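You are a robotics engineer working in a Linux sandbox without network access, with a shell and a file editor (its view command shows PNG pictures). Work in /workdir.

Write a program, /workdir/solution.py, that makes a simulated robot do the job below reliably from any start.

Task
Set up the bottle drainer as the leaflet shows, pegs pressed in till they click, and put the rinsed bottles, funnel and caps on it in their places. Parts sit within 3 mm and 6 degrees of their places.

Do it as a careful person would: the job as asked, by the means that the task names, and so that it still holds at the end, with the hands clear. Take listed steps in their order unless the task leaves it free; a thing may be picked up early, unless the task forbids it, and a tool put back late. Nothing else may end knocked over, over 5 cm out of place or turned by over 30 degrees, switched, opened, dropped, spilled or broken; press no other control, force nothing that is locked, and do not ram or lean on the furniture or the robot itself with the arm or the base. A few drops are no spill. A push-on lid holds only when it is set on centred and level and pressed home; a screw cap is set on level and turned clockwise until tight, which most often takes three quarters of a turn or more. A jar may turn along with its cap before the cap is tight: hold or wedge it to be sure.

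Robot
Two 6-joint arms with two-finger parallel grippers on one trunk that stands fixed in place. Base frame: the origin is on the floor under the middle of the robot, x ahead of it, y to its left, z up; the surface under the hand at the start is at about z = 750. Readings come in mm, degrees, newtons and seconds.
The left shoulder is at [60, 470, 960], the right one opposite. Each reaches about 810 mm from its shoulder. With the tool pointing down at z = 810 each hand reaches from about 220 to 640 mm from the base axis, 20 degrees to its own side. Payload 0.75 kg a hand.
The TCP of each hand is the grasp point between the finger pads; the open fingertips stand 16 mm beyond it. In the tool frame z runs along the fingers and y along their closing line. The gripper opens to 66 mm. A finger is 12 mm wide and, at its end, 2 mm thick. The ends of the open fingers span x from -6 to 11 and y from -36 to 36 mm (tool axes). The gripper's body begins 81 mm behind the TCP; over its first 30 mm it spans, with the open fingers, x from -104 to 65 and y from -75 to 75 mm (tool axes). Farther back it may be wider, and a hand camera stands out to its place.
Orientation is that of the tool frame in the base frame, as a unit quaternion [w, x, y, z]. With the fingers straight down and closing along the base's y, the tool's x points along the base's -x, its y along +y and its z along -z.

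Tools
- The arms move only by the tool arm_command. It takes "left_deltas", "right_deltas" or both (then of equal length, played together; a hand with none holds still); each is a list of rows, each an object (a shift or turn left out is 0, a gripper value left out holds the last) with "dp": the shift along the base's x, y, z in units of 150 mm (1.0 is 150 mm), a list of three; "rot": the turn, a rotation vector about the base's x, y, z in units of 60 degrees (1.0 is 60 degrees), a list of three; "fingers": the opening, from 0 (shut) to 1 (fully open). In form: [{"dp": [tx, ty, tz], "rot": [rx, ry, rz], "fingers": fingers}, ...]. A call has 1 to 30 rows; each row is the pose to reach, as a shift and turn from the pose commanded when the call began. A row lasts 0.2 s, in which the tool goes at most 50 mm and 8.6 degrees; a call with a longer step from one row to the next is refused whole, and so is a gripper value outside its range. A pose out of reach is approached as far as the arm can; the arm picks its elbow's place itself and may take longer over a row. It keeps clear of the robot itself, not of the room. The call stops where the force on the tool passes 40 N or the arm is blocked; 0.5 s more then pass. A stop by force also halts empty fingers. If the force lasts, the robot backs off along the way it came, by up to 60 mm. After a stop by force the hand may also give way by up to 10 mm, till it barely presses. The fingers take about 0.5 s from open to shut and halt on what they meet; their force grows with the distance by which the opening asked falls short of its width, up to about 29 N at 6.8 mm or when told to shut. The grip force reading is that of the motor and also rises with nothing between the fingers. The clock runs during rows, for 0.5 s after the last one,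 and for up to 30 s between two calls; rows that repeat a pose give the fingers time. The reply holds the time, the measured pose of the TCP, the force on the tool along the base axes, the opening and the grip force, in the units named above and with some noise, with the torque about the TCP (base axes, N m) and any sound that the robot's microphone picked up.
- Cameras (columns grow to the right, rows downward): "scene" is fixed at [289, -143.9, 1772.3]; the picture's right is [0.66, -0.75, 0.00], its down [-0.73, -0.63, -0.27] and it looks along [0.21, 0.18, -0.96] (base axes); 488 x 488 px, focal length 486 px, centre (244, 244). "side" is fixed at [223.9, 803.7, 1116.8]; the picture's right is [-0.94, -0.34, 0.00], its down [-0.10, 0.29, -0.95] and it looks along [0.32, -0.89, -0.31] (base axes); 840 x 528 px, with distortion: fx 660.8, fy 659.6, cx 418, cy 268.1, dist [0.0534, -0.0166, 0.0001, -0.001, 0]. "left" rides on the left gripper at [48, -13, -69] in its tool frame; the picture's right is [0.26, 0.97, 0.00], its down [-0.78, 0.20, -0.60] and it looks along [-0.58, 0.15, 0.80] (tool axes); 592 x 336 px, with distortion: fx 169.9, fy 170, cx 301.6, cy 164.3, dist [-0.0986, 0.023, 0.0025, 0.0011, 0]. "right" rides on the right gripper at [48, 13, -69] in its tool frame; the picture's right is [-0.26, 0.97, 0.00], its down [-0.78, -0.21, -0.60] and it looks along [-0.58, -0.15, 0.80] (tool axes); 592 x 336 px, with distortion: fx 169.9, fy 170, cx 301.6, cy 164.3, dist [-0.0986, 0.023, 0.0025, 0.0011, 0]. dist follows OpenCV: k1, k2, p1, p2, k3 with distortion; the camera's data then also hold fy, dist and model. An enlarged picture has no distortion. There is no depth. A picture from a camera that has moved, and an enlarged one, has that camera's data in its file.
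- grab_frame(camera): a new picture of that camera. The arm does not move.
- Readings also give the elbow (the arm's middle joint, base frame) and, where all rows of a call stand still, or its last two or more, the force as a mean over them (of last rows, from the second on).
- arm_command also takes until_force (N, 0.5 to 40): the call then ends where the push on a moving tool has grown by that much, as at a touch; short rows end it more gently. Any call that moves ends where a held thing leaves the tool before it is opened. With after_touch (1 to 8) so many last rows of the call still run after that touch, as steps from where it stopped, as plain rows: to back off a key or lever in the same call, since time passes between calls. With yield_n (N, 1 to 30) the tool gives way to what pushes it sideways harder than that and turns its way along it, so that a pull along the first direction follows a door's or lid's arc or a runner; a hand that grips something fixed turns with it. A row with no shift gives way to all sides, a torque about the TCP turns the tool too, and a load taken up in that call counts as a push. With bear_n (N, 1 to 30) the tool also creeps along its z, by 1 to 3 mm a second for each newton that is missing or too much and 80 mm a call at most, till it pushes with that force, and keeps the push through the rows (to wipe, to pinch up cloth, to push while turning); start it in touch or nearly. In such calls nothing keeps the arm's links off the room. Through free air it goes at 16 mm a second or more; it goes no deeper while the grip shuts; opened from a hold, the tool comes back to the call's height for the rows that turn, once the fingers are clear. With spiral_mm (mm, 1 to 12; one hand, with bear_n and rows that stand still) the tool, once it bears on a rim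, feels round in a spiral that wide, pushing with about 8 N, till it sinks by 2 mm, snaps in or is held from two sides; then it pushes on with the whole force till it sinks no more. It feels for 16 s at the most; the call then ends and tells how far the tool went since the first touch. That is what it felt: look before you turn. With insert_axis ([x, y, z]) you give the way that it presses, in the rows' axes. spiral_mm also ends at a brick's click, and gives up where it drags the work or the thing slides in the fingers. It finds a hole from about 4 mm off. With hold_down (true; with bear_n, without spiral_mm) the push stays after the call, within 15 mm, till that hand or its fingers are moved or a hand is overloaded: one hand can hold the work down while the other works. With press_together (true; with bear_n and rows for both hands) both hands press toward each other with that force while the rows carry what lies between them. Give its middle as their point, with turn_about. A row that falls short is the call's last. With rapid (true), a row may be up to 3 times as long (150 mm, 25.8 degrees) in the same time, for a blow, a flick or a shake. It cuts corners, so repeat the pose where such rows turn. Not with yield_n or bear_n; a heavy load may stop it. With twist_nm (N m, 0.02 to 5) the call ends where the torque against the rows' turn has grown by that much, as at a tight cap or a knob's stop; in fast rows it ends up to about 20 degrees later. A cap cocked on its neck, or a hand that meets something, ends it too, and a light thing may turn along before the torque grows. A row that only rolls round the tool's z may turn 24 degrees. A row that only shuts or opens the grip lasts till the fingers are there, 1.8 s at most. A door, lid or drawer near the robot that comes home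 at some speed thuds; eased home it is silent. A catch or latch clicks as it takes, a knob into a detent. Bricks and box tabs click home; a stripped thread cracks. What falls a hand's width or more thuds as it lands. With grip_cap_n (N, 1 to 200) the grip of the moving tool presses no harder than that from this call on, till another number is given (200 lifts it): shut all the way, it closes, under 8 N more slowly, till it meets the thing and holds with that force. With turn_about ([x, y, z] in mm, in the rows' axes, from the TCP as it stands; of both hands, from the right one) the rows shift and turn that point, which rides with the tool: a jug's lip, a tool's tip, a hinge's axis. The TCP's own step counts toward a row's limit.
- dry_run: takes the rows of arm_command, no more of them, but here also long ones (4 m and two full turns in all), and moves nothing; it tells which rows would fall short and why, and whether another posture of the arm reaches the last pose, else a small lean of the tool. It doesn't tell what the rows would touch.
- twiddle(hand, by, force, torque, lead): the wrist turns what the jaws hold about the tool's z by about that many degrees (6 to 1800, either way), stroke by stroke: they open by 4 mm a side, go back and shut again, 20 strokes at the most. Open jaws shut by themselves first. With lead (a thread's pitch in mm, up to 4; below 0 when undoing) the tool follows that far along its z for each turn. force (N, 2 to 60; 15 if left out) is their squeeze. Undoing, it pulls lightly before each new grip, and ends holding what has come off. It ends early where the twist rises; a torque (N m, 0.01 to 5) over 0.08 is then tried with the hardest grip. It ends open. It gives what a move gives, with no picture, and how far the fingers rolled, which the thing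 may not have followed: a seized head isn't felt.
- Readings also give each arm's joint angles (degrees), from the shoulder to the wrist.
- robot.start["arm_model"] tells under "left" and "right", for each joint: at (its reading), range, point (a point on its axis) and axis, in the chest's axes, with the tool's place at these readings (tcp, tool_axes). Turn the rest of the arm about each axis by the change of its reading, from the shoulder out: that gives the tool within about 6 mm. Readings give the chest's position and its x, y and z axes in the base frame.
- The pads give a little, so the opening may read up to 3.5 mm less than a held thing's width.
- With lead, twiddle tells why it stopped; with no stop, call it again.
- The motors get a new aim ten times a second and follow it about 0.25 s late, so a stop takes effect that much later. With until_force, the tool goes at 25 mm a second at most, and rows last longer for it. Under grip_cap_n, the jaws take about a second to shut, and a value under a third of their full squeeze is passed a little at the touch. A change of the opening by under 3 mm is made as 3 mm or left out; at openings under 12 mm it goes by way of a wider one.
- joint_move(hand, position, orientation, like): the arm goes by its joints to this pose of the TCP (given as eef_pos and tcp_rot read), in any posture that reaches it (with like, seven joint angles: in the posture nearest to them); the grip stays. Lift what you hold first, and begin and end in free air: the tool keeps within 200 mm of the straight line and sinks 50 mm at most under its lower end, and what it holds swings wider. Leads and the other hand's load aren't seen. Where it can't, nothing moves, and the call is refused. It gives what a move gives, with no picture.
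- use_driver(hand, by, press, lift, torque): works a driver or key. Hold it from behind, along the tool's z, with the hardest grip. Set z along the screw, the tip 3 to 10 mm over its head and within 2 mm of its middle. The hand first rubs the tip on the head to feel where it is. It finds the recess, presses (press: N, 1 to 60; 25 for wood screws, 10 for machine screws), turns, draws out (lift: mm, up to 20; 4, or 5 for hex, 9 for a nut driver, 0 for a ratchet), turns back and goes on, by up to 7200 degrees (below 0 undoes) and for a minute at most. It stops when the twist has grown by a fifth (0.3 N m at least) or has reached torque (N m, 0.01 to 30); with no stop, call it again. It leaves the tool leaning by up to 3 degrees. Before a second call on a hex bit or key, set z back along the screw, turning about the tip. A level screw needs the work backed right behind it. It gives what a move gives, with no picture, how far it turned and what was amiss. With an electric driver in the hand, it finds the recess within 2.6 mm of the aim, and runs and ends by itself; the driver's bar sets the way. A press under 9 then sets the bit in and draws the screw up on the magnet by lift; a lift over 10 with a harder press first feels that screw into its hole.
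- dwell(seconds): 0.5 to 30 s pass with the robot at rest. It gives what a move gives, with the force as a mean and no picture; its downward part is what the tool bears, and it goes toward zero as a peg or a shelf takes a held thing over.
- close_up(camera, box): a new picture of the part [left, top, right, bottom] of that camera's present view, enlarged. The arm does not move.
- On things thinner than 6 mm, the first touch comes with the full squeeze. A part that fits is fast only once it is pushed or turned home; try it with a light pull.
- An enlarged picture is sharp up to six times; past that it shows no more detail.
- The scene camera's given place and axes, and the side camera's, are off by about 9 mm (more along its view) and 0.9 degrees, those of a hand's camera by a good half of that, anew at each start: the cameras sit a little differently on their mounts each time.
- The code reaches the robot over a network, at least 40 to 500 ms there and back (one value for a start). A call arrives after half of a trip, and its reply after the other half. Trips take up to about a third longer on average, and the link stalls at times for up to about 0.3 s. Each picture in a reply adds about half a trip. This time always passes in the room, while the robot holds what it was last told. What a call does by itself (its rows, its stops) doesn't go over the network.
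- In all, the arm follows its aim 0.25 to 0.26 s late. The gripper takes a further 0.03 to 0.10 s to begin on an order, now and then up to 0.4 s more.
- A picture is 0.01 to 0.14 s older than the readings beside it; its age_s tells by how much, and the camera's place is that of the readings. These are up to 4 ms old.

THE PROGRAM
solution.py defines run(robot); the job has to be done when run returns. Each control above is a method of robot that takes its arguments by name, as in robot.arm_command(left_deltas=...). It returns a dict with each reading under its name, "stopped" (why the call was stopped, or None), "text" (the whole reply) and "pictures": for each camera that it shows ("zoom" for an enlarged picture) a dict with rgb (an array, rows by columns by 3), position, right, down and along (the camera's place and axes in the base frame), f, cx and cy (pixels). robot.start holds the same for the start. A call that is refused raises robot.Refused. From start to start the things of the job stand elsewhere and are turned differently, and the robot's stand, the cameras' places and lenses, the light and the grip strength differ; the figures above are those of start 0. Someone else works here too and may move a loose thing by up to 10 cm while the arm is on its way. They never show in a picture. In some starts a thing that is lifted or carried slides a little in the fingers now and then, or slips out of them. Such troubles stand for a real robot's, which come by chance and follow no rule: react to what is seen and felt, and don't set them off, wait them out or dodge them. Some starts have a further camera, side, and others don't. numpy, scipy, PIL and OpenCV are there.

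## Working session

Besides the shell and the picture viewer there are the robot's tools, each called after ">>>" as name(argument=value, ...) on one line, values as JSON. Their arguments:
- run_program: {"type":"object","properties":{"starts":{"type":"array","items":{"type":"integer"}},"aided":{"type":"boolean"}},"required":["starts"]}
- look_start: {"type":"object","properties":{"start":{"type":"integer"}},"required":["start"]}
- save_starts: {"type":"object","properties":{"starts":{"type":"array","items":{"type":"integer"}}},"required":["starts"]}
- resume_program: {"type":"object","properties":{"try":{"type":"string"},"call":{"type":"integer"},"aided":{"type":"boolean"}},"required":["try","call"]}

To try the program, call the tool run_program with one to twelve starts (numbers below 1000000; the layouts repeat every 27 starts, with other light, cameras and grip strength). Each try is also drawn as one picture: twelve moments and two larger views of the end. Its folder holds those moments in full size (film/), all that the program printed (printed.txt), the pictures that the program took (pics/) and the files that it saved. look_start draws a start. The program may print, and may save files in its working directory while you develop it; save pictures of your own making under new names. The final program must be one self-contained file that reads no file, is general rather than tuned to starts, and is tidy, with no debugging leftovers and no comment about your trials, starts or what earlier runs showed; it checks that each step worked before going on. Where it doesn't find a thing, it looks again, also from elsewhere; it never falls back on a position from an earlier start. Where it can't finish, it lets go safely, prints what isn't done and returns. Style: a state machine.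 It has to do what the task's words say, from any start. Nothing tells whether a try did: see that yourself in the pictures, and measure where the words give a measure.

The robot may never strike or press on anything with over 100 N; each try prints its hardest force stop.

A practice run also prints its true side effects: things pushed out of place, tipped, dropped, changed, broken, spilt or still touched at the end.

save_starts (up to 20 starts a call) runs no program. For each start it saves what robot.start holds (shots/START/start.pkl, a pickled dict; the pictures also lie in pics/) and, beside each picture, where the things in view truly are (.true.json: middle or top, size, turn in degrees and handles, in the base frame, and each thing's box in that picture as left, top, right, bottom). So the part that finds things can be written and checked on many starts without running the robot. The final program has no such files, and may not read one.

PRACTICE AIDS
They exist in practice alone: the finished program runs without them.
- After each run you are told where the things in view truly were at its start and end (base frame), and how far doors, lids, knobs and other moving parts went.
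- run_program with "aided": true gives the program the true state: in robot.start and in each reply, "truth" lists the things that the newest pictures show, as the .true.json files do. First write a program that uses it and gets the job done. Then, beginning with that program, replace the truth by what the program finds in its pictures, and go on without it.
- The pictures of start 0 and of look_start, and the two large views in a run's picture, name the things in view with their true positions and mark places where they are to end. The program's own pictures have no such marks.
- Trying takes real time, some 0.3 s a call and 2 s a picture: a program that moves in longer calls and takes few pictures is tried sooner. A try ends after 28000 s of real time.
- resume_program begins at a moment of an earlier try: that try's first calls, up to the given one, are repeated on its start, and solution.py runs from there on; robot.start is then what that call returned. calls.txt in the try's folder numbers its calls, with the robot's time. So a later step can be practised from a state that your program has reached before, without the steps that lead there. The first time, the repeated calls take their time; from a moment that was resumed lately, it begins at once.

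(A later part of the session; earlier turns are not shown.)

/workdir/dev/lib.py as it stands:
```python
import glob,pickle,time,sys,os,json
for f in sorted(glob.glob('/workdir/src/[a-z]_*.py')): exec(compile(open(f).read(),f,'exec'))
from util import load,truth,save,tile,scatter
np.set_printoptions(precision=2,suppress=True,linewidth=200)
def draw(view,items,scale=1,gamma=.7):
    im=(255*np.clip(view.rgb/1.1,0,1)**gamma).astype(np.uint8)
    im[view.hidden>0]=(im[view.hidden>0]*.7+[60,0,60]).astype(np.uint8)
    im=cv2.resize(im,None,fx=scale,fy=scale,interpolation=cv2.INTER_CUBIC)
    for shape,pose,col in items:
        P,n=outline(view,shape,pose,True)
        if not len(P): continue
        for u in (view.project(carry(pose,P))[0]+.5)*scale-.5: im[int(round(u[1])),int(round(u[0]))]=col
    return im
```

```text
truly, at the end (base frame, mm): bottle drainer middle [447.0, -89.0, 762.0], turned -87.0 degrees; cap rail middle [377.0, -93.0, 776.0], turned -87.0 degrees; rinsed pink bottle middle [500.0, -4.0, 845.0], turned 91.0 degrees; rinsed cap middle [508.0, -346.0, 759.0], turned 63.0 degrees; rinsed green bottle middle [510.0, -166.0, 845.0], turned -86.0 degrees; rinsed cap middle [329.0, -345.0, 763.0], turned -90.0 degrees; rinsed orange bottle middle [435.0, -8.0, 826.0], turned 92.0 degrees; rinsed cap middle [328.0, -393.0, 763.0], turned -90.0 degrees; rinsed purple bottle middle [440.0, -90.0, 826.0], turned -88.0 degrees; rinsed cap middle [284.0, -240.0, 759.0], turned 44.0 degrees; rinsed yellow bottle middle [444.0, -171.0, 827.0], turned -88.0 degrees; rinsed cap middle [328.0, -489.0, 763.0], turned -90.0 degrees; small funnel middle [302.0, -40.0, 783.0], turned 132.0 degrees; long peg middle [500.0, -4.0, 830.0], turned 33.0 degrees; long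 peg middle [505.0, -86.0, 830.0], turned 49.0 degrees; long peg middle [510.0, -166.0, 830.0], turned 46.0 degrees
SUMMARY done 11/18; 130 lay cap rail: the cap rail did not go down into its trough | 236 fetch funnel: the funnel is not where it was | 249 fetch funnel: the funnel is not to be seen | 262 fetch funnel: the funnel is not to be seen | 272 fetch funnel: the funnel is not to be seen | 279 fetch funnel: the funnel is not to be seen | 286 fetch funnel: the funnel is not to be seen | 293 fetch funnel: the funnel is not to be seen | 300 fetch funnel: the funnel is not to be seen | 363 redo green bottle [4.83 2.36] | 382 redo green bottle [4.56 1.72] | 399 redo green bottle [4.7  1.79] | 419 redo green bottle [4.53 2.41] | 436 redo green bottle [4.49 2.48] | 453 redo green bottle [4.02 1.75] | 472 redo green bottle [4.2 2.3] | 488 redo green bottle [4.41 2.29] | 686 fetch cap 1: the cap 1 is not where it was | 701 fetch cap 1: the cap 1 is not where it was | 713 fetch cap 1: the cap 1 is not where it was | 725 fetch cap 1: the cap 1 is not where it was

start 4: the program ran to its end; ended at 511 s after 349 calls; force stops 3, the hardest at 40 N; side effects: basket was pushed out of place; dry rail is still touched; picture: runs/018_start4/film.png
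truly, at the start (base frame, mm): bottle drainer middle [470.0, -36.0, 762.0], turned -92.0 degrees; cap rail middle [372.0, -349.0, 768.0], turned -92.0 degrees; rinsed pink bottle middle [515.0, 315.0, 771.0], turned -94.0 degrees; rinsed cap middle [309.0, -251.0, 763.0], turned -92.0 degrees; rinsed green bottle middle [509.0, 240.0, 771.0], turned -94.0 degrees; rinsed cap middle [307.0, -299.0, 763.0], turned -92.0 degrees; rinsed orange bottle middle [355.0, 252.0, 769.0], turned -94.0 degrees; rinsed cap middle [292.0, -193.0, 759.0], turned 143.0 degrees; rinsed purple bottle middle [349.0, 177.0, 769.0], turned -94.0 degrees; rinsed cap middle [308.0, -355.0, 763.0], turned -129.0 degrees; rinsed yellow bottle middle [361.0, 327.0, 769.0], turned -94.0 degrees; rinsed cap middle [302.0, -442.0, 763.0], turned -92.0 degrees; small funnel middle [511.0, 166.0, 787.0], turned -94.0 degrees; long peg middle [437.0, -251.0, 830.0], turned -92.0 degrees; long peg middle [436.0, -291.0, 830.0], turned -92.0 degrees; long peg middle [434.0, -331.0, 830.0], turned -92.0 degrees
truly, at the end (base frame, mm): bottle drainer middle [470.0, -34.0, 762.0], turned -92.0 degrees; cap rail middle [391.0, -343.0, 838.0], turned -92.0 degrees; rinsed pink bottle middle [515.0, 315.0, 771.0], turned -94.0 degrees; rinsed cap middle [308.0, -252.0, 763.0], turned -92.0 degrees; rinsed green bottle middle [509.0, 240.0, 771.0], turned -94.0 degrees; rinsed cap middle [306.0, -300.0, 763.0], turned -92.0 degrees; rinsed orange bottle middle [355.0, 252.0, 769.0], turned -94.0 degrees; rinsed cap middle [292.0, -193.0, 759.0], turned 143.0 degrees; rinsed purple bottle middle [349.0, 177.0, 769.0], turned -94.0 degrees; rinsed cap middle [307.0, -356.0, 763.0], turned -129.0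 degrees; rinsed yellow bottle middle [361.0, 327.0, 769.0], turned -94.0 degrees; rinsed cap middle [301.0, -443.0, 763.0], turned -92.0 degrees; small funnel middle [511.0, 166.0, 787.0], turned -94.0 degrees; long peg middle [531.0, 46.0, 830.0], turned 24.0 degrees; long peg middle [527.0, -37.0, 830.0], turned 27.0 degrees; long peg middle [525.0, -119.0, 830.0], turned 38.0 degrees
SUMMARY done 3/18; 62 press left long peg: the left long peg did not snap in | 145 press right long peg: the right long peg did not snap in | 183 lay cap rail: the cap rail did not go down into its trough | 199 lay cap rail: the cap rail did not go down into its trough | 216 lay cap rail: the cap rail did not go down into its trough | 237 lay cap rail: the cap rail did not go down into its trough | 273 lay cap rail: the cap rail did not go down into its trough | 294 lay cap rail: the cap rail did not go down into its trough | 330 lay cap rail: the cap rail did not go down into its trough | 333 hand_over cap rail: the hands cannot meet to pass the cap rail | 339 put_back cap rail: the right arm was stopped: stopped in row 10 (right hand): the force on the tool passed its limit at 40 N (the readings are from after the stop); the commanded pose is now the measured one | 344 put_back cap rail: the right arm was stopped: stopped in row 8 (right hand): the force on the tool passed its limit at 40 N (the readings are from after the stop); the commanded pose is now the measured one | 349 put_back cap rail: the right arm was stopped: stopped in row 8 (right hand): the force on the tool passed its limit at 40 N (the readings are from after the stop); the commanded pose is now the measured one

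start 6: the program ran to its end; ended at 917 s after 624 calls; force stops 0; side effects: dry cap1 is still touched; picture: runs/018_start6/film.png
truly, at the start (base frame, mm): bottle drainer middle [508.0, -140.0, 762.0], turned -94.0 degrees; cap rail middle [452.0, -440.0, 768.0], turned -88.0 degrees; rinsed pink bottle middle [564.0, 214.0, 771.0], turned -91.0 degrees; rinsed cap middle [383.0, -346.0, 763.0], turned -88.0 degrees; rinsed green bottle middle [563.0, 139.0, 771.0], turned -91.0 degrees; rinsed cap middle [559.0, -340.0, 759.0], turned -151.0 degrees; rinsed orange bottle middle [408.0, 141.0, 769.0], turned -91.0 degrees; rinsed cap middle [386.0, -442.0, 763.0], turned -88.0 degrees; rinsed purple bottle middle [407.0, 66.0, 769.0], turned -91.0 degrees; rinsed cap middle [388.0, -490.0, 763.0], turned -88.0 degrees; rinsed yellow bottle middle [409.0, 216.0, 769.0], turned -91.0 degrees; rinsed cap middle [390.0, -538.0, 763.0], turned -88.0 degrees; small funnel middle [569.0, 65.0, 787.0], turned -91.0 degrees; long peg middle [511.0, -338.0, 830.0], turned -88.0 degrees; long peg middle [512.0, -378.0, 830.0], turned -88.0 degrees; long peg middle [514.0, -418.0, 830.0], turned -88.0 degrees
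truly, at the end (base frame, mm): bottle drainer middle [508.0, -140.0, 762.0], turned -94.0 degrees; cap rail middle [438.0, -136.0, 776.0], turned -94.0 degrees; rinsed pink bottle middle [572.0, -63.0, 845.0], turned -95.0 degrees; rinsed cap middle [383.0, -346.0, 763.0], turned -88.0 degrees; rinsed green bottle middle [560.0, -226.0, 845.0], turned -95.0 degrees; rinsed cap middle [445.0, -47.0, 819.0], turned -157.0 degrees; rinsed orange bottle middle [506.0, -58.0, 827.0], turned 85.0 degrees; rinsed cap middle [387.0, -442.0, 763.0], turned -88.0 degrees; rinsed purple bottle middle [499.0, -140.0, 827.0], turned -95.0 degrees; rinsed cap middle [388.0, -490.0, 763.0], turned -88.0 degrees; rinsed yellow bottle middle [495.0, -222.0, 826.0], turned -97.0 degrees; rinsed cap middle [390.0, -538.0, 763.0], turned -88.0 degrees; small funnel middle [373.0, -49.0, 783.0], turned -101.0 degrees; long peg middle [572.0, -61.0, 830.0], turned 27.0 degrees; long peg middle [565.0, -145.0, 830.0], turned 54.0 degrees; long peg middle [561.0, -225.0, 830.0], turned 53.0 degrees
SUMMARY done 12/18; 87 press middle long peg: the middle long peg did not snap in | 199 press middle short peg: the middle short peg did not snap in | 254 fetch funnel: the funnel is not where it was | 267 fetch funnel: the funnel is not to be seen | 280 fetch funnel: the funnel is not to be seen | 290 fetch funnel: the funnel is not to be seen | 297 fetch funnel: the funnel is not to be seen | 304 fetch funnel: the funnel is not to be seen | 311 fetch funnel: the funnel is not to be seen | 318 fetch funnel: the funnel is not to be seen | 368 redo green bottle [2.47 0.89] | 430 redo pink bottle [2.49 1.25] | 449 redo pink bottle [2.22 1.27] | 482 hand_over purple bottle: the purple bottle is not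 where it was | 491 hand_over purple bottle: the purple bottle is not where it was | 624 align cap 1: the cap 1 is not to be made out in the fingers

start 8: the program ran to its end; ended at 1052 s after 624 calls; force stops 0; side effects: dry cap0 is still touched; dry cap0 does not stay where it was left; picture: runs/018_start8/film.png
truly, at the start (base frame, mm): bottle drainer middle [398.0, 7.0, 762.0], turned -92.0 degrees; cap rail middle [372.0, -303.0, 768.0], turned -89.0 degrees; rinsed pink bottle middle [453.0, 357.0, 771.0], turned -90.0 degrees; rinsed cap middle [252.0, -136.0, 759.0], turned -29.0 degrees; rinsed green bottle middle [453.0, 282.0, 771.0], turned -90.0 degrees; rinsed cap middle [305.0, -256.0, 763.0], turned -89.0 degrees; rinsed orange bottle middle [298.0, 282.0, 769.0], turned -90.0 degrees; rinsed cap middle [306.0, -304.0, 763.0], turned -89.0 degrees; rinsed purple bottle middle [298.0, 207.0, 769.0], turned -90.0 degrees; rinsed cap middle [307.0, -352.0, 763.0], turned -89.0 degrees; rinsed yellow bottle middle [298.0, 357.0, 769.0], turned -90.0 degrees; rinsed cap middle [308.0, -400.0, 763.0], turned -89.0 degrees; small funnel middle [460.0, 208.0, 787.0], turned -90.0 degrees; long peg middle [432.0, -201.0, 830.0], turned -89.0 degrees; long peg middle [432.0, -241.0, 830.0], turned -89.0 degrees; long peg middle [433.0, -281.0, 830.0], turned -89.0 degrees
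truly, at the end (base frame, mm): bottle drainer middle [398.0, 7.0, 762.0], turned -92.0 degrees; cap rail middle [328.0, 10.0, 776.0], turned -93.0 degrees; rinsed pink bottle middle [460.0, 86.0, 845.0], turned 87.0 degrees; rinsed cap middle [329.0, 53.0, 819.0], turned 134.0 degrees; rinsed green bottle middle [453.0, -77.0, 845.0], turned -89.0 degrees; rinsed cap middle [304.0, -257.0, 763.0], turned -89.0 degrees; rinsed orange bottle middle [393.0, 88.0, 826.0], turned 86.0 degrees; rinsed cap middle [305.0, -305.0, 763.0], turned -89.0 degrees; rinsed purple bottle middle [391.0, 6.0, 827.0], turned 85.0 degrees; rinsed cap middle [306.0, -353.0, 763.0], turned -89.0 degrees; rinsed yellow bottle middle [387.0, -75.0, 827.0], turned -94.0 degrees; rinsed cap middle [307.0, -401.0, 763.0], turned -89.0 degrees; small funnel middle [455.0, 3.0, 803.0], turned -119.0 degrees; long peg middle [459.0, 86.0, 830.0], turned -30.0 degrees; long peg middle [456.0, 4.0, 830.0], turned -60.0 degrees; long peg middle [452.0, -77.0, 830.0], turned -47.0 degrees
SUMMARY done 13/18; 121 lay cap rail: the cap rail did not go down into its trough | 199 press middle short peg: the middle short peg did not snap in | 491 fetch cap 1: the cap 1 is not where it was | 503 fetch cap 1: the cap 1 is not where it was | 514 fetch cap 1: the cap 1 is not where it was | 525 fetch cap 1: the cap 1 is not where it was | 536 fetch cap 1: the cap 1 is not where it was | 547 fetch cap 1: the cap 1 is not where it was | 558 fetch cap 1: the cap 1 is not where it was | 569 fetch cap 1: the cap 1 is not where it was | 595 align cap 2: the cap 2 is not to be made out in the fingers | 610 align cap 2: the cap 2 is not to be made out in the fingers | 624 align cap 2: the cap 2 is not to be made out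 in the fingers

start 10: the program ran to its end; ended at 735 s after 540 calls; force stops 0; side effects: dry peg2 is still touched; dry green is still touched; picture: runs/018_start10/film.png
truly, at the start (base frame, mm): bottle drainer middle [457.0, -155.0, 762.0], turned -97.0 degrees; cap rail middle [376.0, -461.0, 768.0], turned -87.0 degrees; rinsed pink bottle middle [513.0, 207.0, 771.0], turned -95.0 degrees; rinsed cap middle [305.0, -368.0, 763.0], turned -87.0 degrees; rinsed green bottle middle [506.0, 132.0, 771.0], turned -95.0 degrees; rinsed cap middle [308.0, -416.0, 763.0], turned -87.0 degrees; rinsed orange bottle middle [352.0, 146.0, 769.0], turned -95.0 degrees; rinsed cap middle [311.0, -510.0, 763.0], turned -93.0 degrees; rinsed purple bottle middle [345.0, 72.0, 769.0], turned -95.0 degrees; rinsed cap middle [512.0, -330.0, 759.0], turned -156.0 degrees; rinsed yellow bottle middle [359.0, 221.0, 769.0], turned -95.0 degrees; rinsed cap middle [315.0, -560.0, 763.0], turned -87.0 degrees; small funnel middle [507.0, 58.0, 787.0], turned -95.0 degrees; long peg middle [433.0, -358.0, 830.0], turned -87.0 degrees; long peg middle [435.0, -398.0, 830.0], turned -87.0 degrees; long peg middle [437.0, -438.0, 830.0], turned -87.0 degrees
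truly, at the end (base frame, mm): bottle drainer middle [434.0, -168.0, 764.0], turned -108.0 degrees; cap rail middle [366.0, -145.0, 781.0], turned 72.0 degrees; rinsed pink bottle middle [513.0, 207.0, 771.0], turned -95.0 degrees; rinsed cap middle [303.0, -369.0, 763.0], turned -87.0 degrees; rinsed green bottle middle [465.0, -251.0, 852.0], turned -108.0 degrees; rinsed cap middle [306.0, -417.0, 763.0], turned -87.0 degrees; rinsed orange bottle middle [352.0, 146.0, 769.0], turned -95.0 degrees; rinsed cap middle [309.0, -511.0, 763.0], turned -93.0 degrees; rinsed purple bottle middle [345.0, 72.0, 769.0], turned -95.0 degrees; rinsed cap middle [512.0, -330.0, 759.0], turned -156.0 degrees; rinsed yellow bottle middle [359.0, 221.0, 769.0], turned -95.0 degrees; rinsed cap middle [313.0, -561.0, 763.0], turned -87.0 degrees; small funnel middle [488.0, -184.0, 805.0], turned -159.0 degrees; long peg middle [514.0, -107.0, 832.0], turned -49.0 degrees; long peg middle [489.0, -184.0, 832.0], turned 56.0 degrees; long peg middle [468.0, -275.0, 834.0], turned 90.0 degrees
SUMMARY done 8/18; 67 press left long peg: the left long peg did not snap in | 135 press right long peg: the right long peg did not snap in | 173 lay cap rail: the cap rail did not go down into its trough | 189 lay cap rail: the cap rail did not go down into its trough | 288 align right short peg: the right short peg is not to be made out in the fingers | 300 align right short peg: the right short peg is not to be made out in the fingers | 313 align right short peg: the right short peg is not to be made out in the fingers | 324 align right short peg: the right short peg is not to be made out in the fingers | 336 align right short peg: the right short peg is not to be made out in the fingers |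 415 lower green bottle: the green bottle did not go down over its peg | 444 lower green bottle: the green bottle did not go down over its peg | 474 lower green bottle: the green bottle did not go down over its peg | 540 set_down green bottle: the green bottle is not to be made out in the fingers

start 13: the program ran to its end; ended at 995 s after 709 calls; force stops 0; side effects: dry cap2 is still touched; picture: runs/018_start13/film.png
truly, at the start (base frame, mm): bottle drainer middle [427.0, -9.0, 762.0], turned -93.0 degrees; cap rail middle [366.0, -294.0, 768.0], turned -90.0 degrees; rinsed pink bottle middle [462.0, 368.0, 771.0], turned -93.0 degrees; rinsed cap middle [300.0, -198.0, 763.0], turned -90.0 degrees; rinsed green bottle middle [458.0, 293.0, 771.0], turned -93.0 degrees; rinsed cap middle [300.0, -246.0, 763.0], turned -90.0 degrees; rinsed orange bottle middle [303.0, 301.0, 769.0], turned -93.0 degrees; rinsed cap middle [300.0, -294.0, 763.0], turned -90.0 degrees; rinsed purple bottle middle [300.0, 226.0, 769.0], turned -93.0 degrees; rinsed cap middle [300.0, -342.0, 763.0], turned -90.0 degrees; rinsed yellow bottle middle [307.0, 376.0, 769.0], turned -93.0 degrees; rinsed cap middle [300.0, -390.0, 763.0], turned -90.0 degrees; small funnel middle [462.0, 219.0, 787.0], turned -93.0 degrees; long peg middle [428.0, -194.0, 830.0], turned -90.0 degrees; long peg middle [428.0, -234.0, 830.0], turned -90.0 degrees; long peg middle [428.0, -274.0, 830.0], turned -90.0 degrees
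truly, at the end (base frame, mm): bottle drainer middle [427.0, -9.0, 762.0], turned -93.0 degrees; cap rail middle [358.0, -6.0, 776.0], turned -93.0 degrees; rinsed pink bottle middle [490.0, 70.0, 845.0], turned 85.0 degrees; rinsed cap middle [362.0, 83.0, 787.0], turned -154.0 degrees; rinsed green bottle middle [481.0, -94.0, 845.0], turned -95.0 degrees; rinsed cap middle [360.0, 39.0, 787.0], turned -18.0 degrees; rinsed orange bottle middle [423.0, 74.0, 827.0], turned 86.0 degrees; rinsed cap middle [242.0, -594.0, 1078.0], turned 0.0 degrees; rinsed purple bottle middle [302.0, 230.0, 769.0], turned -90.0 degrees; rinsed cap middle [299.0, -344.0, 763.0], turned -90.0 degrees; rinsed yellow bottle middle [416.0, -90.0, 827.0], turned -94.0 degrees; rinsed cap middle [298.0, -392.0, 763.0], turned -90.0 degrees; small funnel middle [484.0, -12.0, 803.0], turned -126.0 degrees; long peg middle [489.0, 69.0, 830.0], turned -31.0 degrees; long peg middle [485.0, -12.0, 830.0], turned 28.0 degrees; long peg middle [480.0, -94.0, 830.0], turned -48.0 degrees
SUMMARY done 14/18; 147 lay cap rail: the cap rail did not go down into its trough | 375 set_down purple bottle: the purple bottle is not to be made out in the fingers | 410 redo purple bottle [4.22 3.84] | 417 adjust purple bottle: the purple bottle is not to be made out in the fingers | 438 align purple bottle: the purple bottle is not to be made out in the fingers | 463 lower purple bottle: the purple bottle is not to be made out in the fingers | 479 align purple bottle: the purple bottle is not to be made out in the fingers | 499 align purple bottle: the purple bottle is not to be made out in the fingers | 515 align purple bottle: the purple bottle is not to be made out in the fingers | 690 set_down cap 3: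 the cap 3 is not to be made out in the fingers | 697 survey cap 3: the drainer is not to be seen | 701 survey cap 3: the drainer is not to be seen | 705 survey cap 3: the drainer is not to be seen | 709 survey cap 3: the drainer is not to be seen

start 15: the program ran to its end; ended at 1109 s after 737 calls; force stops 0; side effects: dry cap1 is still touched; dry cap1 does not stay where it was left; picture: runs/018_start15/film.png
truly, at the start (base frame, mm): bottle drainer middle [591.0, -105.0, 762.0], turned -92.0 degrees; cap rail middle [520.0, -402.0, 768.0], turned -88.0 degrees; rinsed pink bottle middle [618.0, 242.0, 771.0], turned -90.0 degrees; rinsed cap middle [453.0, -350.0, 763.0], turned 2.0 degrees; rinsed green bottle middle [618.0, 167.0, 771.0], turned -90.0 degrees; rinsed cap middle [414.0, -236.0, 759.0], turned -118.0 degrees; rinsed orange bottle middle [463.0, 167.0, 769.0], turned -90.0 degrees; rinsed cap middle [436.0, -401.0, 763.0], turned -121.0 degrees; rinsed purple bottle middle [463.0, 92.0, 769.0], turned -90.0 degrees; rinsed cap middle [456.0, -452.0, 763.0], turned -88.0 degrees; rinsed yellow bottle middle [463.0, 242.0, 769.0], turned -90.0 degrees; rinsed cap middle [457.0, -500.0, 763.0], turned -88.0 degrees; small funnel middle [625.0, 93.0, 787.0], turned -90.0 degrees; long peg middle [579.0, -301.0, 830.0], turned -88.0 degrees; long peg middle [580.0, -341.0, 830.0], turned -88.0 degrees; long peg middle [582.0, -381.0, 830.0], turned -88.0 degrees
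truly, at the end (base frame, mm): bottle drainer middle [554.0, -108.0, 762.0], turned -92.0 degrees; cap rail middle [484.0, -105.0, 776.0], turned -92.0 degrees; rinsed pink bottle middle [615.0, -29.0, 844.0], turned -94.0 degrees; rinsed cap middle [453.0, -351.0, 763.0], turned 2.0 degrees; rinsed green bottle middle [608.0, -192.0, 845.0], turned -94.0 degrees; rinsed cap middle [489.0, -18.0, 820.0], turned -75.0 degrees; rinsed orange bottle middle [549.0, -26.0, 826.0], turned 87.0 degrees; rinsed cap middle [437.0, -401.0, 763.0], turned -121.0 degrees; rinsed purple bottle middle [546.0, -108.0, 826.0], turned -97.0 degrees; rinsed cap middle [456.0, -453.0, 763.0], turned -88.0 degrees; rinsed yellow bottle middle [543.0, -189.0, 827.0], turned -95.0 degrees; rinsed cap middle [458.0, -501.0, 763.0], turned -88.0 degrees; small funnel middle [610.0, -109.0, 803.0], turned 149.0 degrees; long peg middle [615.0, -28.0, 830.0], turned -32.0 degrees; long peg middle [611.0, -109.0, 830.0], turned -33.0 degrees; long peg middle [608.0, -192.0, 830.0], turned 42.0 degrees
SUMMARY done 13/18; 179 lay cap rail: the cap rail did not go down into its trough | 203 lay cap rail: the cap rail did not go down into its trough | 225 lay cap rail: the cap rail did not go down into its trough | 241 lay cap rail: the cap rail did not go down into its trough | 262 lay cap rail: the cap rail did not go down into its trough | 279 lay cap rail: the cap rail did not go down into its trough | 295 lay cap rail: the cap rail did not go down into its trough | 371 press middle short peg: the middle short peg did not snap in | 670 fetch cap 1: the cap 1 is not where it was | 692 align cap 1: the cap 1 is not to be made out in the fingers | 713 set_down cap 1: the cap 1 is not to be made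 out in the fingers | 730 set_down cap 1: the cap 1 is not to be made out in the fingers | 737 align cap 1: the cap 1 is not to be made out in the fingers

start 18: the program ran to its end; ended at 429 s after 232 calls; force stops 0; side effects: none; picture: runs/018_start18/film.png
truly, at the start (base frame, mm): bottle drainer middle [395.0, -150.0, 762.0], turned -90.0 degrees; cap rail middle [363.0, -449.0, 768.0], turned -88.0 degrees; rinsed pink bottle middle [453.0, 207.0, 771.0], turned -90.0 degrees; rinsed cap middle [260.0, -284.0, 759.0], turned -117.0 degrees; rinsed green bottle middle [453.0, 132.0, 771.0], turned -90.0 degrees; rinsed cap middle [295.0, -404.0, 763.0], turned -88.0 degrees; rinsed orange bottle middle [298.0, 132.0, 769.0], turned -90.0 degrees; rinsed cap middle [252.0, -404.0, 764.0], turned -88.0 degrees; rinsed purple bottle middle [298.0, 57.0, 769.0], turned -90.0 degrees; rinsed cap middle [299.0, -500.0, 763.0], turned -88.0 degrees; rinsed yellow bottle middle [298.0, 207.0, 769.0], turned -90.0 degrees; rinsed cap middle [301.0, -548.0, 763.0], turned -88.0 degrees; small funnel middle [460.0, 58.0, 787.0], turned -90.0 degrees; long peg middle [421.0, -347.0, 830.0], turned -88.0 degrees; long peg middle [423.0, -387.0, 830.0], turned -88.0 degrees; long peg middle [424.0, -427.0, 830.0], turned -88.0 degrees
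truly, at the end (base frame, mm): bottle drainer middle [395.0, -154.0, 762.0], turned -89.0 degrees; cap rail middle [399.0, -458.0, 784.0], turned -89.0 degrees; rinsed pink bottle middle [453.0, 207.0, 771.0], turned -90.0 degrees; rinsed cap middle [260.0, -284.0, 759.0], turned -117.0 degrees; rinsed green bottle middle [453.0, 132.0, 771.0], turned -90.0 degrees; rinsed cap middle [273.0, -417.0, 763.0], turned -95.0 degrees; rinsed orange bottle middle [298.0, 132.0, 769.0], turned -90.0 degrees; rinsed cap middle [230.0, -411.0, 764.0], turned -95.0 degrees; rinsed purple bottle middle [298.0, 57.0, 769.0], turned -90.0 degrees; rinsed cap middle [264.0, -512.0, 763.0], turned -95.0 degrees; rinsed yellow bottle middle [298.0, 207.0, 769.0], turned -90.0 degrees; rinsed cap middle [260.0, -560.0, 763.0], turned -95.0 degrees; small funnel middle [460.0, 58.0, 787.0], turned -90.0 degrees; long peg middle [451.0, -71.0, 830.0], turned -44.0 degrees; long peg middle [453.0, -152.0, 830.0], turned 75.0 degrees; long peg middle [454.0, -234.0, 830.0], turned 76.0 degrees
SUMMARY done 3/18; 148 lay cap rail: the cap rail did not go down into its trough | 151 hand_over cap rail: the hands cannot meet to pass the cap rail | 153 hand_over cap rail: the hands cannot meet to pass the cap rail | 155 hand_over cap rail: the hands cannot meet to pass the cap rail | 157 hand_over cap rail: the hands cannot meet to pass the cap rail | 159 hand_over cap rail: the hands cannot meet to pass the cap rail | 161 hand_over cap rail: the hands cannot meet to pass the cap rail | 163 hand_over cap rail: the hands cannot meet to pass the cap rail | 175 fetch left short peg: the left short peg is not where it was | 189 fetch left short peg: the fingers did not close on the left short peg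 | 203 fetch left short peg: the fingers did not close on the left short peg | 218 fetch left short peg: the fingers did not close on the left short peg | 232 fetch left short peg: the fingers did not close on the left short peg

start 19: the program ran to its end; ended at 974 s after 723 calls; force stops 0; side effects: dry cap1 is still touched; picture: runs/018_start19/film.png
truly, at the start (base frame, mm): bottle drainer middle [599.0, -36.0, 762.0], turned -89.0 degrees; cap rail middle [474.0, -344.0, 768.0], turned -93.0 degrees; rinsed pink bottle middle [612.0, 323.0, 771.0], turned -87.0 degrees; rinsed cap middle [412.0, -245.0, 763.0], turned -93.0 degrees; rinsed green bottle middle [616.0, 248.0, 771.0], turned -87.0 degrees; rinsed cap middle [426.0, -297.0, 763.0], turned -101.0 degrees; rinsed orange bottle middle [461.0, 240.0, 769.0], turned -87.0 degrees; rinsed cap middle [408.0, -341.0, 763.0], turned -93.0 degrees; rinsed purple bottle middle [465.0, 165.0, 769.0], turned -87.0 degrees; rinsed cap middle [405.0, -389.0, 763.0], turned -93.0 degrees; rinsed yellow bottle middle [457.0, 315.0, 769.0], turned -87.0 degrees; rinsed cap middle [403.0, -437.0, 763.0], turned -93.0 degrees; small funnel middle [627.0, 175.0, 787.0], turned -87.0 degrees; long peg middle [540.0, -247.0, 830.0], turned -93.0 degrees; long peg middle [538.0, -287.0, 830.0], turned -93.0 degrees; long peg middle [536.0, -327.0, 830.0], turned -93.0 degrees
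truly, at the end (base frame, mm): bottle drainer middle [561.0, -42.0, 762.0], turned -89.0 degrees; cap rail middle [491.0, -43.0, 776.0], turned -89.0 degrees; rinsed pink bottle middle [618.0, 40.0, 844.0], turned 89.0 degrees; rinsed cap middle [490.0, 44.0, 787.0], turned -152.0 degrees; rinsed green bottle middle [620.0, -123.0, 845.0], turned -96.0 degrees; rinsed cap middle [491.0, -43.0, 788.0], turned 65.0 degrees; rinsed orange bottle middle [552.0, 39.0, 827.0], turned 87.0 degrees; rinsed cap middle [409.0, -340.0, 763.0], turned -93.0 degrees; rinsed purple bottle middle [554.0, -41.0, 827.0], turned -91.0 degrees; rinsed cap middle [407.0, -388.0, 763.0], turned -93.0 degrees; rinsed yellow bottle middle [555.0, -125.0, 827.0], turned -93.0 degrees; rinsed cap middle [404.0, -436.0, 763.0], turned -93.0 degrees; small funnel middle [620.0, -42.0, 803.0], turned -162.0 degrees; long peg middle [618.0, 41.0, 830.0], turned -163.0 degrees; long peg middle [619.0, -41.0, 830.0], turned 16.0 degrees; long peg middle [620.0, -123.0, 830.0], turned 16.0 degrees
SUMMARY done 14/18; 518 set_down cap 2: the cap 2 is not to be made out in the fingers | 534 set_down cap 2: the cap 2 is not to be made out in the fingers | 552 set_down cap 2: the cap 2 is not to be made out in the fingers | 568 set_down cap 2: the cap 2 is not to be made out in the fingers | 584 set_down cap 2: the cap 2 is not to be made out in the fingers | 595 align cap 2: the cap 2 is not to be made out in the fingers | 615 set_down cap 2: the cap 2 is not to be made out in the fingers | 636 set_down cap 2: the cap 2 is not to be made out in the fingers | 669 set_down cap 3: the cap 3 is not to be made out in the fingers | 684 set_down cap 3: the cap 3 is not to be made out in the fingers | 700 set_down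 cap 3: the cap 3 is not to be made out in the fingers | 707 align cap 3: the cap 3 is not to be made out in the fingers | 723 set_down cap 3: the cap 3 is not to be made out in the fingers
```

```bash
cd /workdir && cp -r src /tmp/src_018 && grep -v "'scene'\]\|DRAINER\|settle" runs/018_start19/trace.txt | awk -F'[][ ]' '$2>=470 && $2<=560' | cut -c1-220
```

```text
[470 751]     fit#355 SMALL_BOTTLE yellow ['right', 'scene', 'left'] sup 0.74/398 [-0.9  0.4  2.5  0.4  0.2 -1. ] [ 1.5 -0.1 -1.5 -0.1  0.2 -0. ]
[470 751]   seat [ 0.03 -0.55  1.01  0.41  0.23 -1.47] miss [1.58 1.55]
[470 751] == fetch cap 1  cpu 40
[473 760]     fit#356 CAP white ['right'] sup 0.57/84 [1.9 1.2 0.3 0.  0.  0.2] 
[473 760]     fit#357 CAP white ['right'] sup 0.57/84 [1.9 0.8 0.5 0.6 0.1 0.1] 
[474 762]     steer right err [ 0.43 -0.36  0.07  0.01  0.1   0.32]
[475 764]     steer right err [ 0.96  0.43 -0.71 -0.09 -0.04  0.02]
[476 765]     gripped right 27.6 N 14.3
[477 766] == align cap 1 right h14 tilt35 head105 roll0 cpu 41
[483 782]     fit#361 CAP white ['right', 'scene', 'left'] sup 0.65/83 [ 0.   0.1 -0.1  0.4  1.3 -1.1] [-0.1 -0.   0.   0.   0.  -0. ]
[483 782]   measure slide 0.7 offset [ 0.  -0.3 32.1] top [0.1 0.2] turn [-1.6  0.2 -0. ] bias [-0.1 -0.6 -0.1 -0.1 -0.1  0.1]
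[484 784]     steer right err [-0.32 -0.06 -0.65 -0.19  0.12  0.27]
[484 784]     creep 0 [-0.4 -0.1 -0.7] -> [-0.4 -0.1 -0.7 -0.2  0.1  0.3]
[487 784]     fit#365 CAP white ['right', 'scene', 'left'] sup 0.63/84 [-0.3  0.1  0.1  0.1  0.8 -0.2] [-0. -0. -0.  0.  0. -0.]
[487 784]   measure slide 0.4 offset [-0.3 -0.4 19.6] top [-0.1 -0.1] turn [-0.9  0.6  0.2] bias [-0.2 -0.3 -0.3 -0.1 -0.1  0.1]
[487 784] == lower cap 1 right h13 tilt35 head45 roll0 cpu 43
[487 784] == set_down cap 1 right h13 tilt35 head45 roll0 cpu 43
[488 787]     steer right err [ 0.69  0.47  1.2   0.09  0.04 -0.11]
[489 788]     creep 1 [0.7 0.5 1.2] -> [ 0.1 -0.5 -1.1  0.   0.2 -0.2]
[492 788]     fit#369 CAP white ['right', 'scene', 'left'] sup 0.54/85 [-0.1 -0.1 -0.3  0.1  0.6 -0.3] [-0.2  0.3  0.1 -0.  -0.   0. ]
[492 788]   measure slide 0.5 offset [ 0.  -0.5  2.1] top [ 0.1 -0.3] turn [-0.7  0.3 -0.1] bias [-0.3 -0.7 -0.3 -0.  -0.1  0. ]
[492 788] == let_go cap 1 right h13 tilt35 head45 roll0 cpu 43
[494 791] == check cap 1 right h13 tilt35 head45 roll0 cpu 43
[497 791]     fit#373 CAP white ['right', 'scene', 'left'] sup 0.80/168 [-0.5  0.1  1.3 -1.1 -0.   0.6] [-0.   0.   0.1 -0.   0.  -0. ]
[497 791]   seat [ -0.53  -1.07   1.02  -0.99  -0.57 -60.07] miss [1.57 1.09]
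[497 791] == fetch cap 2  cpu 43
[499 797]     fit#374 CAP white ['right'] sup 0.51/84 [ 1.8  0.3  0.3 -0.  -0.   0.7] 
[499 797]     fit#375 CAP white ['right'] sup 0.52/84 [ 1.4  0.7  0.6 -0.7 -0.6  0.5] 
[500 799]     steer right err [-0.08 -0.29 -0.51 -0.05  0.39  0.07]
[501 801]     steer right err [-0.04  0.31  0.1  -0.37  0.14  0.06]
[502 802]     gripped right 28.3 N 14.0
[503 803] == align cap 2 right h14 tilt35 head-45 roll0 cpu 44
[507 808]     fit#379 CAP white ['right', 'scene', 'left'] sup 0.59/78 [ 0.1  0.1 -0.   0.2  0.4 -0.7] [ 0.1  0.1  0.1 -0.   0.   0. ]
[507 808]   measure slide 0.4 offset [ 0.3  0.6 32.6] top [0.4 0.8] turn [-0.6  0.4 -0.1] bias [ 0.1 -0.4  0.   0.  -0.1 -0. ]
[508 810]     steer right err [-1.14  0.93 -0.83 -0.04  0.17  0.53]
[509 811]     creep 1 [-1.2  0.9 -0.8] -> [ 0.3 -0.2 -0.9 -0.  -0.   0.2]
[512 811]     fit#383 CAP white ['right', 'scene', 'left'] sup 0.58/78 [ 0.2  0.1 -0.1  0.   0.1 -0. ] [-0.   0.   0.1  0.   0.  -0. ]
[512 811]   measure slide 0.3 offset [ 0.3 -0.3 19.3] top [ 0.3 -0.2] turn [-0.1  0.1  0.2] bias [-0.2 -0.4 -0.2  0.  -0.   0.1]
[512 811] == lower cap 2 right h14 tilt35 head15 roll0 cpu 44
[512 811] == set_down cap 2 right h14 tilt35 head15 roll0 cpu 44
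[513 813]     steer right err [ 0.52 -0.64  1.92 -0.17  0.08 -0.01]
[515 815]     creep 2 [ 0.5 -0.6  1.9] -> [-0.3 -0.1  0.8 -0.1  0.1 -0.1]
[518 815]     fit#387 CAP white ['right', 'scene', 'left'] sup 0.33/64 [-1.6  0.2 -2.4 -0.1 -0.8  0.1] [ 0.1  0.1  0.1 -0.   0.   0. ]
[518 815] TROUBLE set_down cap 2 the cap 2 is not to be made out in the fingers
[518 815] == recover cap 2 right h14 tilt35 head15 roll0 cpu 45
[521 818] == align cap 2 right h14 tilt36 head-44 roll0 cpu 45
[525 820]     fit#395 CAP white ['right', 'scene', 'left'] sup 0.57/80 [-0.3  0.1  0.2  0.   0.6 -0.1] [ 0.1  0.1  0.1 -0.   0.  -0. ]
[525 820]   measure slide 0.3 offset [ 1.  -0.5 33.4] top [ 1.2 -0.4] turn [-0.3  0.5  0. ] bias [ 0.1 -0.4  0.   0.  -0.1  0. ]
[526 822]     steer right err [ 0.2   0.93  0.22 -0.14  0.13  0.29]
[526 822]     creep 0 [0.1 0.9 0.2] -> [ 0.1  0.9  0.2 -0.1  0.1  0.3]
[529 822]     fit#399 CAP white ['right', 'scene', 'left'] sup 0.51/80 [ 0.4  0.2 -0.2 -0.  -1.3 -0.3] [-0.   0.   0.1  0.   0.  -0. ]
[529 822]   measure slide 0.6 offset [ 0.6  1.1 20.5] top [0.2 1.1] turn [ 0.1 -1.1  0.3] bias [-0.4 -0.4 -0.3  0.  -0.1  0. ]
[529 822] == lower cap 2 right h14 tilt36 head16 roll0 cpu 45
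[529 822] == set_down cap 2 right h14 tilt36 head16 roll0 cpu 45
[530 824]     steer right err [-0.25 -0.9  -0.01  0.17 -0.05 -0.33]
[531 825]     creep 1 [-0.2 -0.9 -0. ] -> [-0.1 -0.2 -0.1  0.3 -0.  -0.4]
[534 825]     fit#403 CAP white ['right', 'scene', 'left'] sup 0.31/62 [-2.  -0.  -3.2  0.  -0.9  0. ] [ 0.  0.  0. -0.  0.  0.]
[534 825] TROUBLE set_down cap 2 the cap 2 is not to be made out in the fingers
[534 825] == recover cap 2 right h14 tilt36 head16 roll0 cpu 46
[537 828] == align cap 2 right h14 tilt35 head-44 roll0 cpu 46
[541 830]     fit#411 CAP white ['right', 'scene', 'left'] sup 0.57/80 [-0.3 -0.1  0.2  0.1  0.6 -0.3] [ 0.   0.   0.1 -0.   0.   0. ]
[541 830]   measure slide 0.3 offset [ 0.4 -0.4 32.5] top [ 0.6 -0.3] turn [-0.5  0.3  0.1] bias [-0.1 -0.4 -0.2  0.  -0.1  0. ]
[542 832]     steer right err [-0.84 -0.74 -2.38 -0.2   0.26  0.21]
[543 834]     creep 1 [-0.9 -0.8 -2.4] -> [-0.9 -0.7 -2.3 -0.2  0.3  0.2]
[546 834]     fit#415 CAP white ['right', 'scene', 'left'] sup 0.60/78 [-0.   0.  -0.1 -0.   0.3  0.2] [-0. -0.  0.  0. -0. -0.]
[546 834]   measure slide 0.2 offset [-0.8 -0.6 17.9] top [-0.7 -0.5] turn [-0.2  0.6  0.2] bias [-0.3 -0.5 -0.3  0.1 -0.1  0. ]
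[546 834] == lower cap 2 right h14 tilt35 head16 roll0 cpu 46
[546 834] == set_down cap 2 right h14 tilt35 head16 roll0 cpu 46
[547 836]     steer right err [ 0.93  0.23  1.98  0.23  0.04 -0.27]
[549 837]     creep 2 [0.9 0.2 2. ] -> [0.4 0.1 0.7 0.1 0.  0. ]
[552 837]     fit#419 CAP white ['right', 'scene', 'left'] sup 0.28/65 [-1.4  0.5 -1.4 -0.5 -0.2  0.9] [ 0.2  0.1  0.1 -0.   0.   0. ]
[552 837] TROUBLE set_down cap 2 the cap 2 is not to be made out in the fingers
[552 837] == recover cap 2 right h14 tilt35 head16 roll0 cpu 47
[555 840] == align cap 2 right h14 tilt36 head-43 roll0 cpu 47
[559 842]     fit#427 CAP white ['right', 'scene', 'left'] sup 0.60/78 [-0.2  0.   0.1 -0.1  0.4  0.2] [ 0.   0.   0.1 -0.   0.   0. ]
[559 842]   measure slide 0.2 offset [ 0.2 -0.2 32.6] top [ 0.3 -0.3] turn [0.1 0.3 0.2] bias [-0.1 -0.2  0.   0.  -0.   0.1]
[560 844]     steer right err [-0.05 -0.52  0.06  0.    0.53 -0.1 ]
[560 844]     creep 0 [-0.2 -0.5  0. ] -> [-0.2 -0.5  0.   0.   0.5 -0.1]
```

View /workdir/runs/018_start19/film.png

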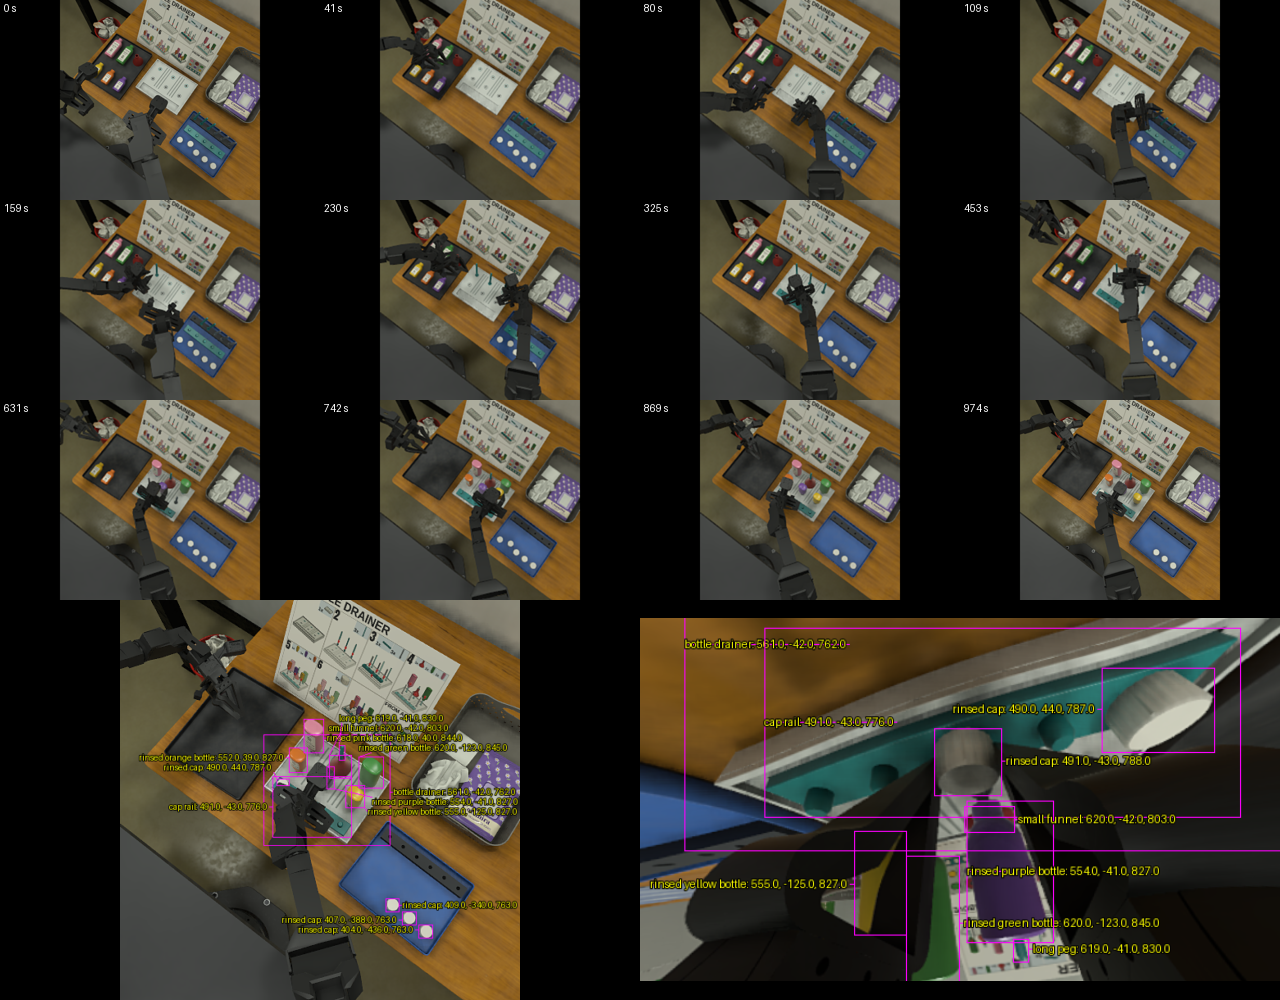

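```bash
cd /workdir/dev && python logv.py 018_start19 f356 f374 f369 f387 f383
```

```text
318 views 570 fits
```

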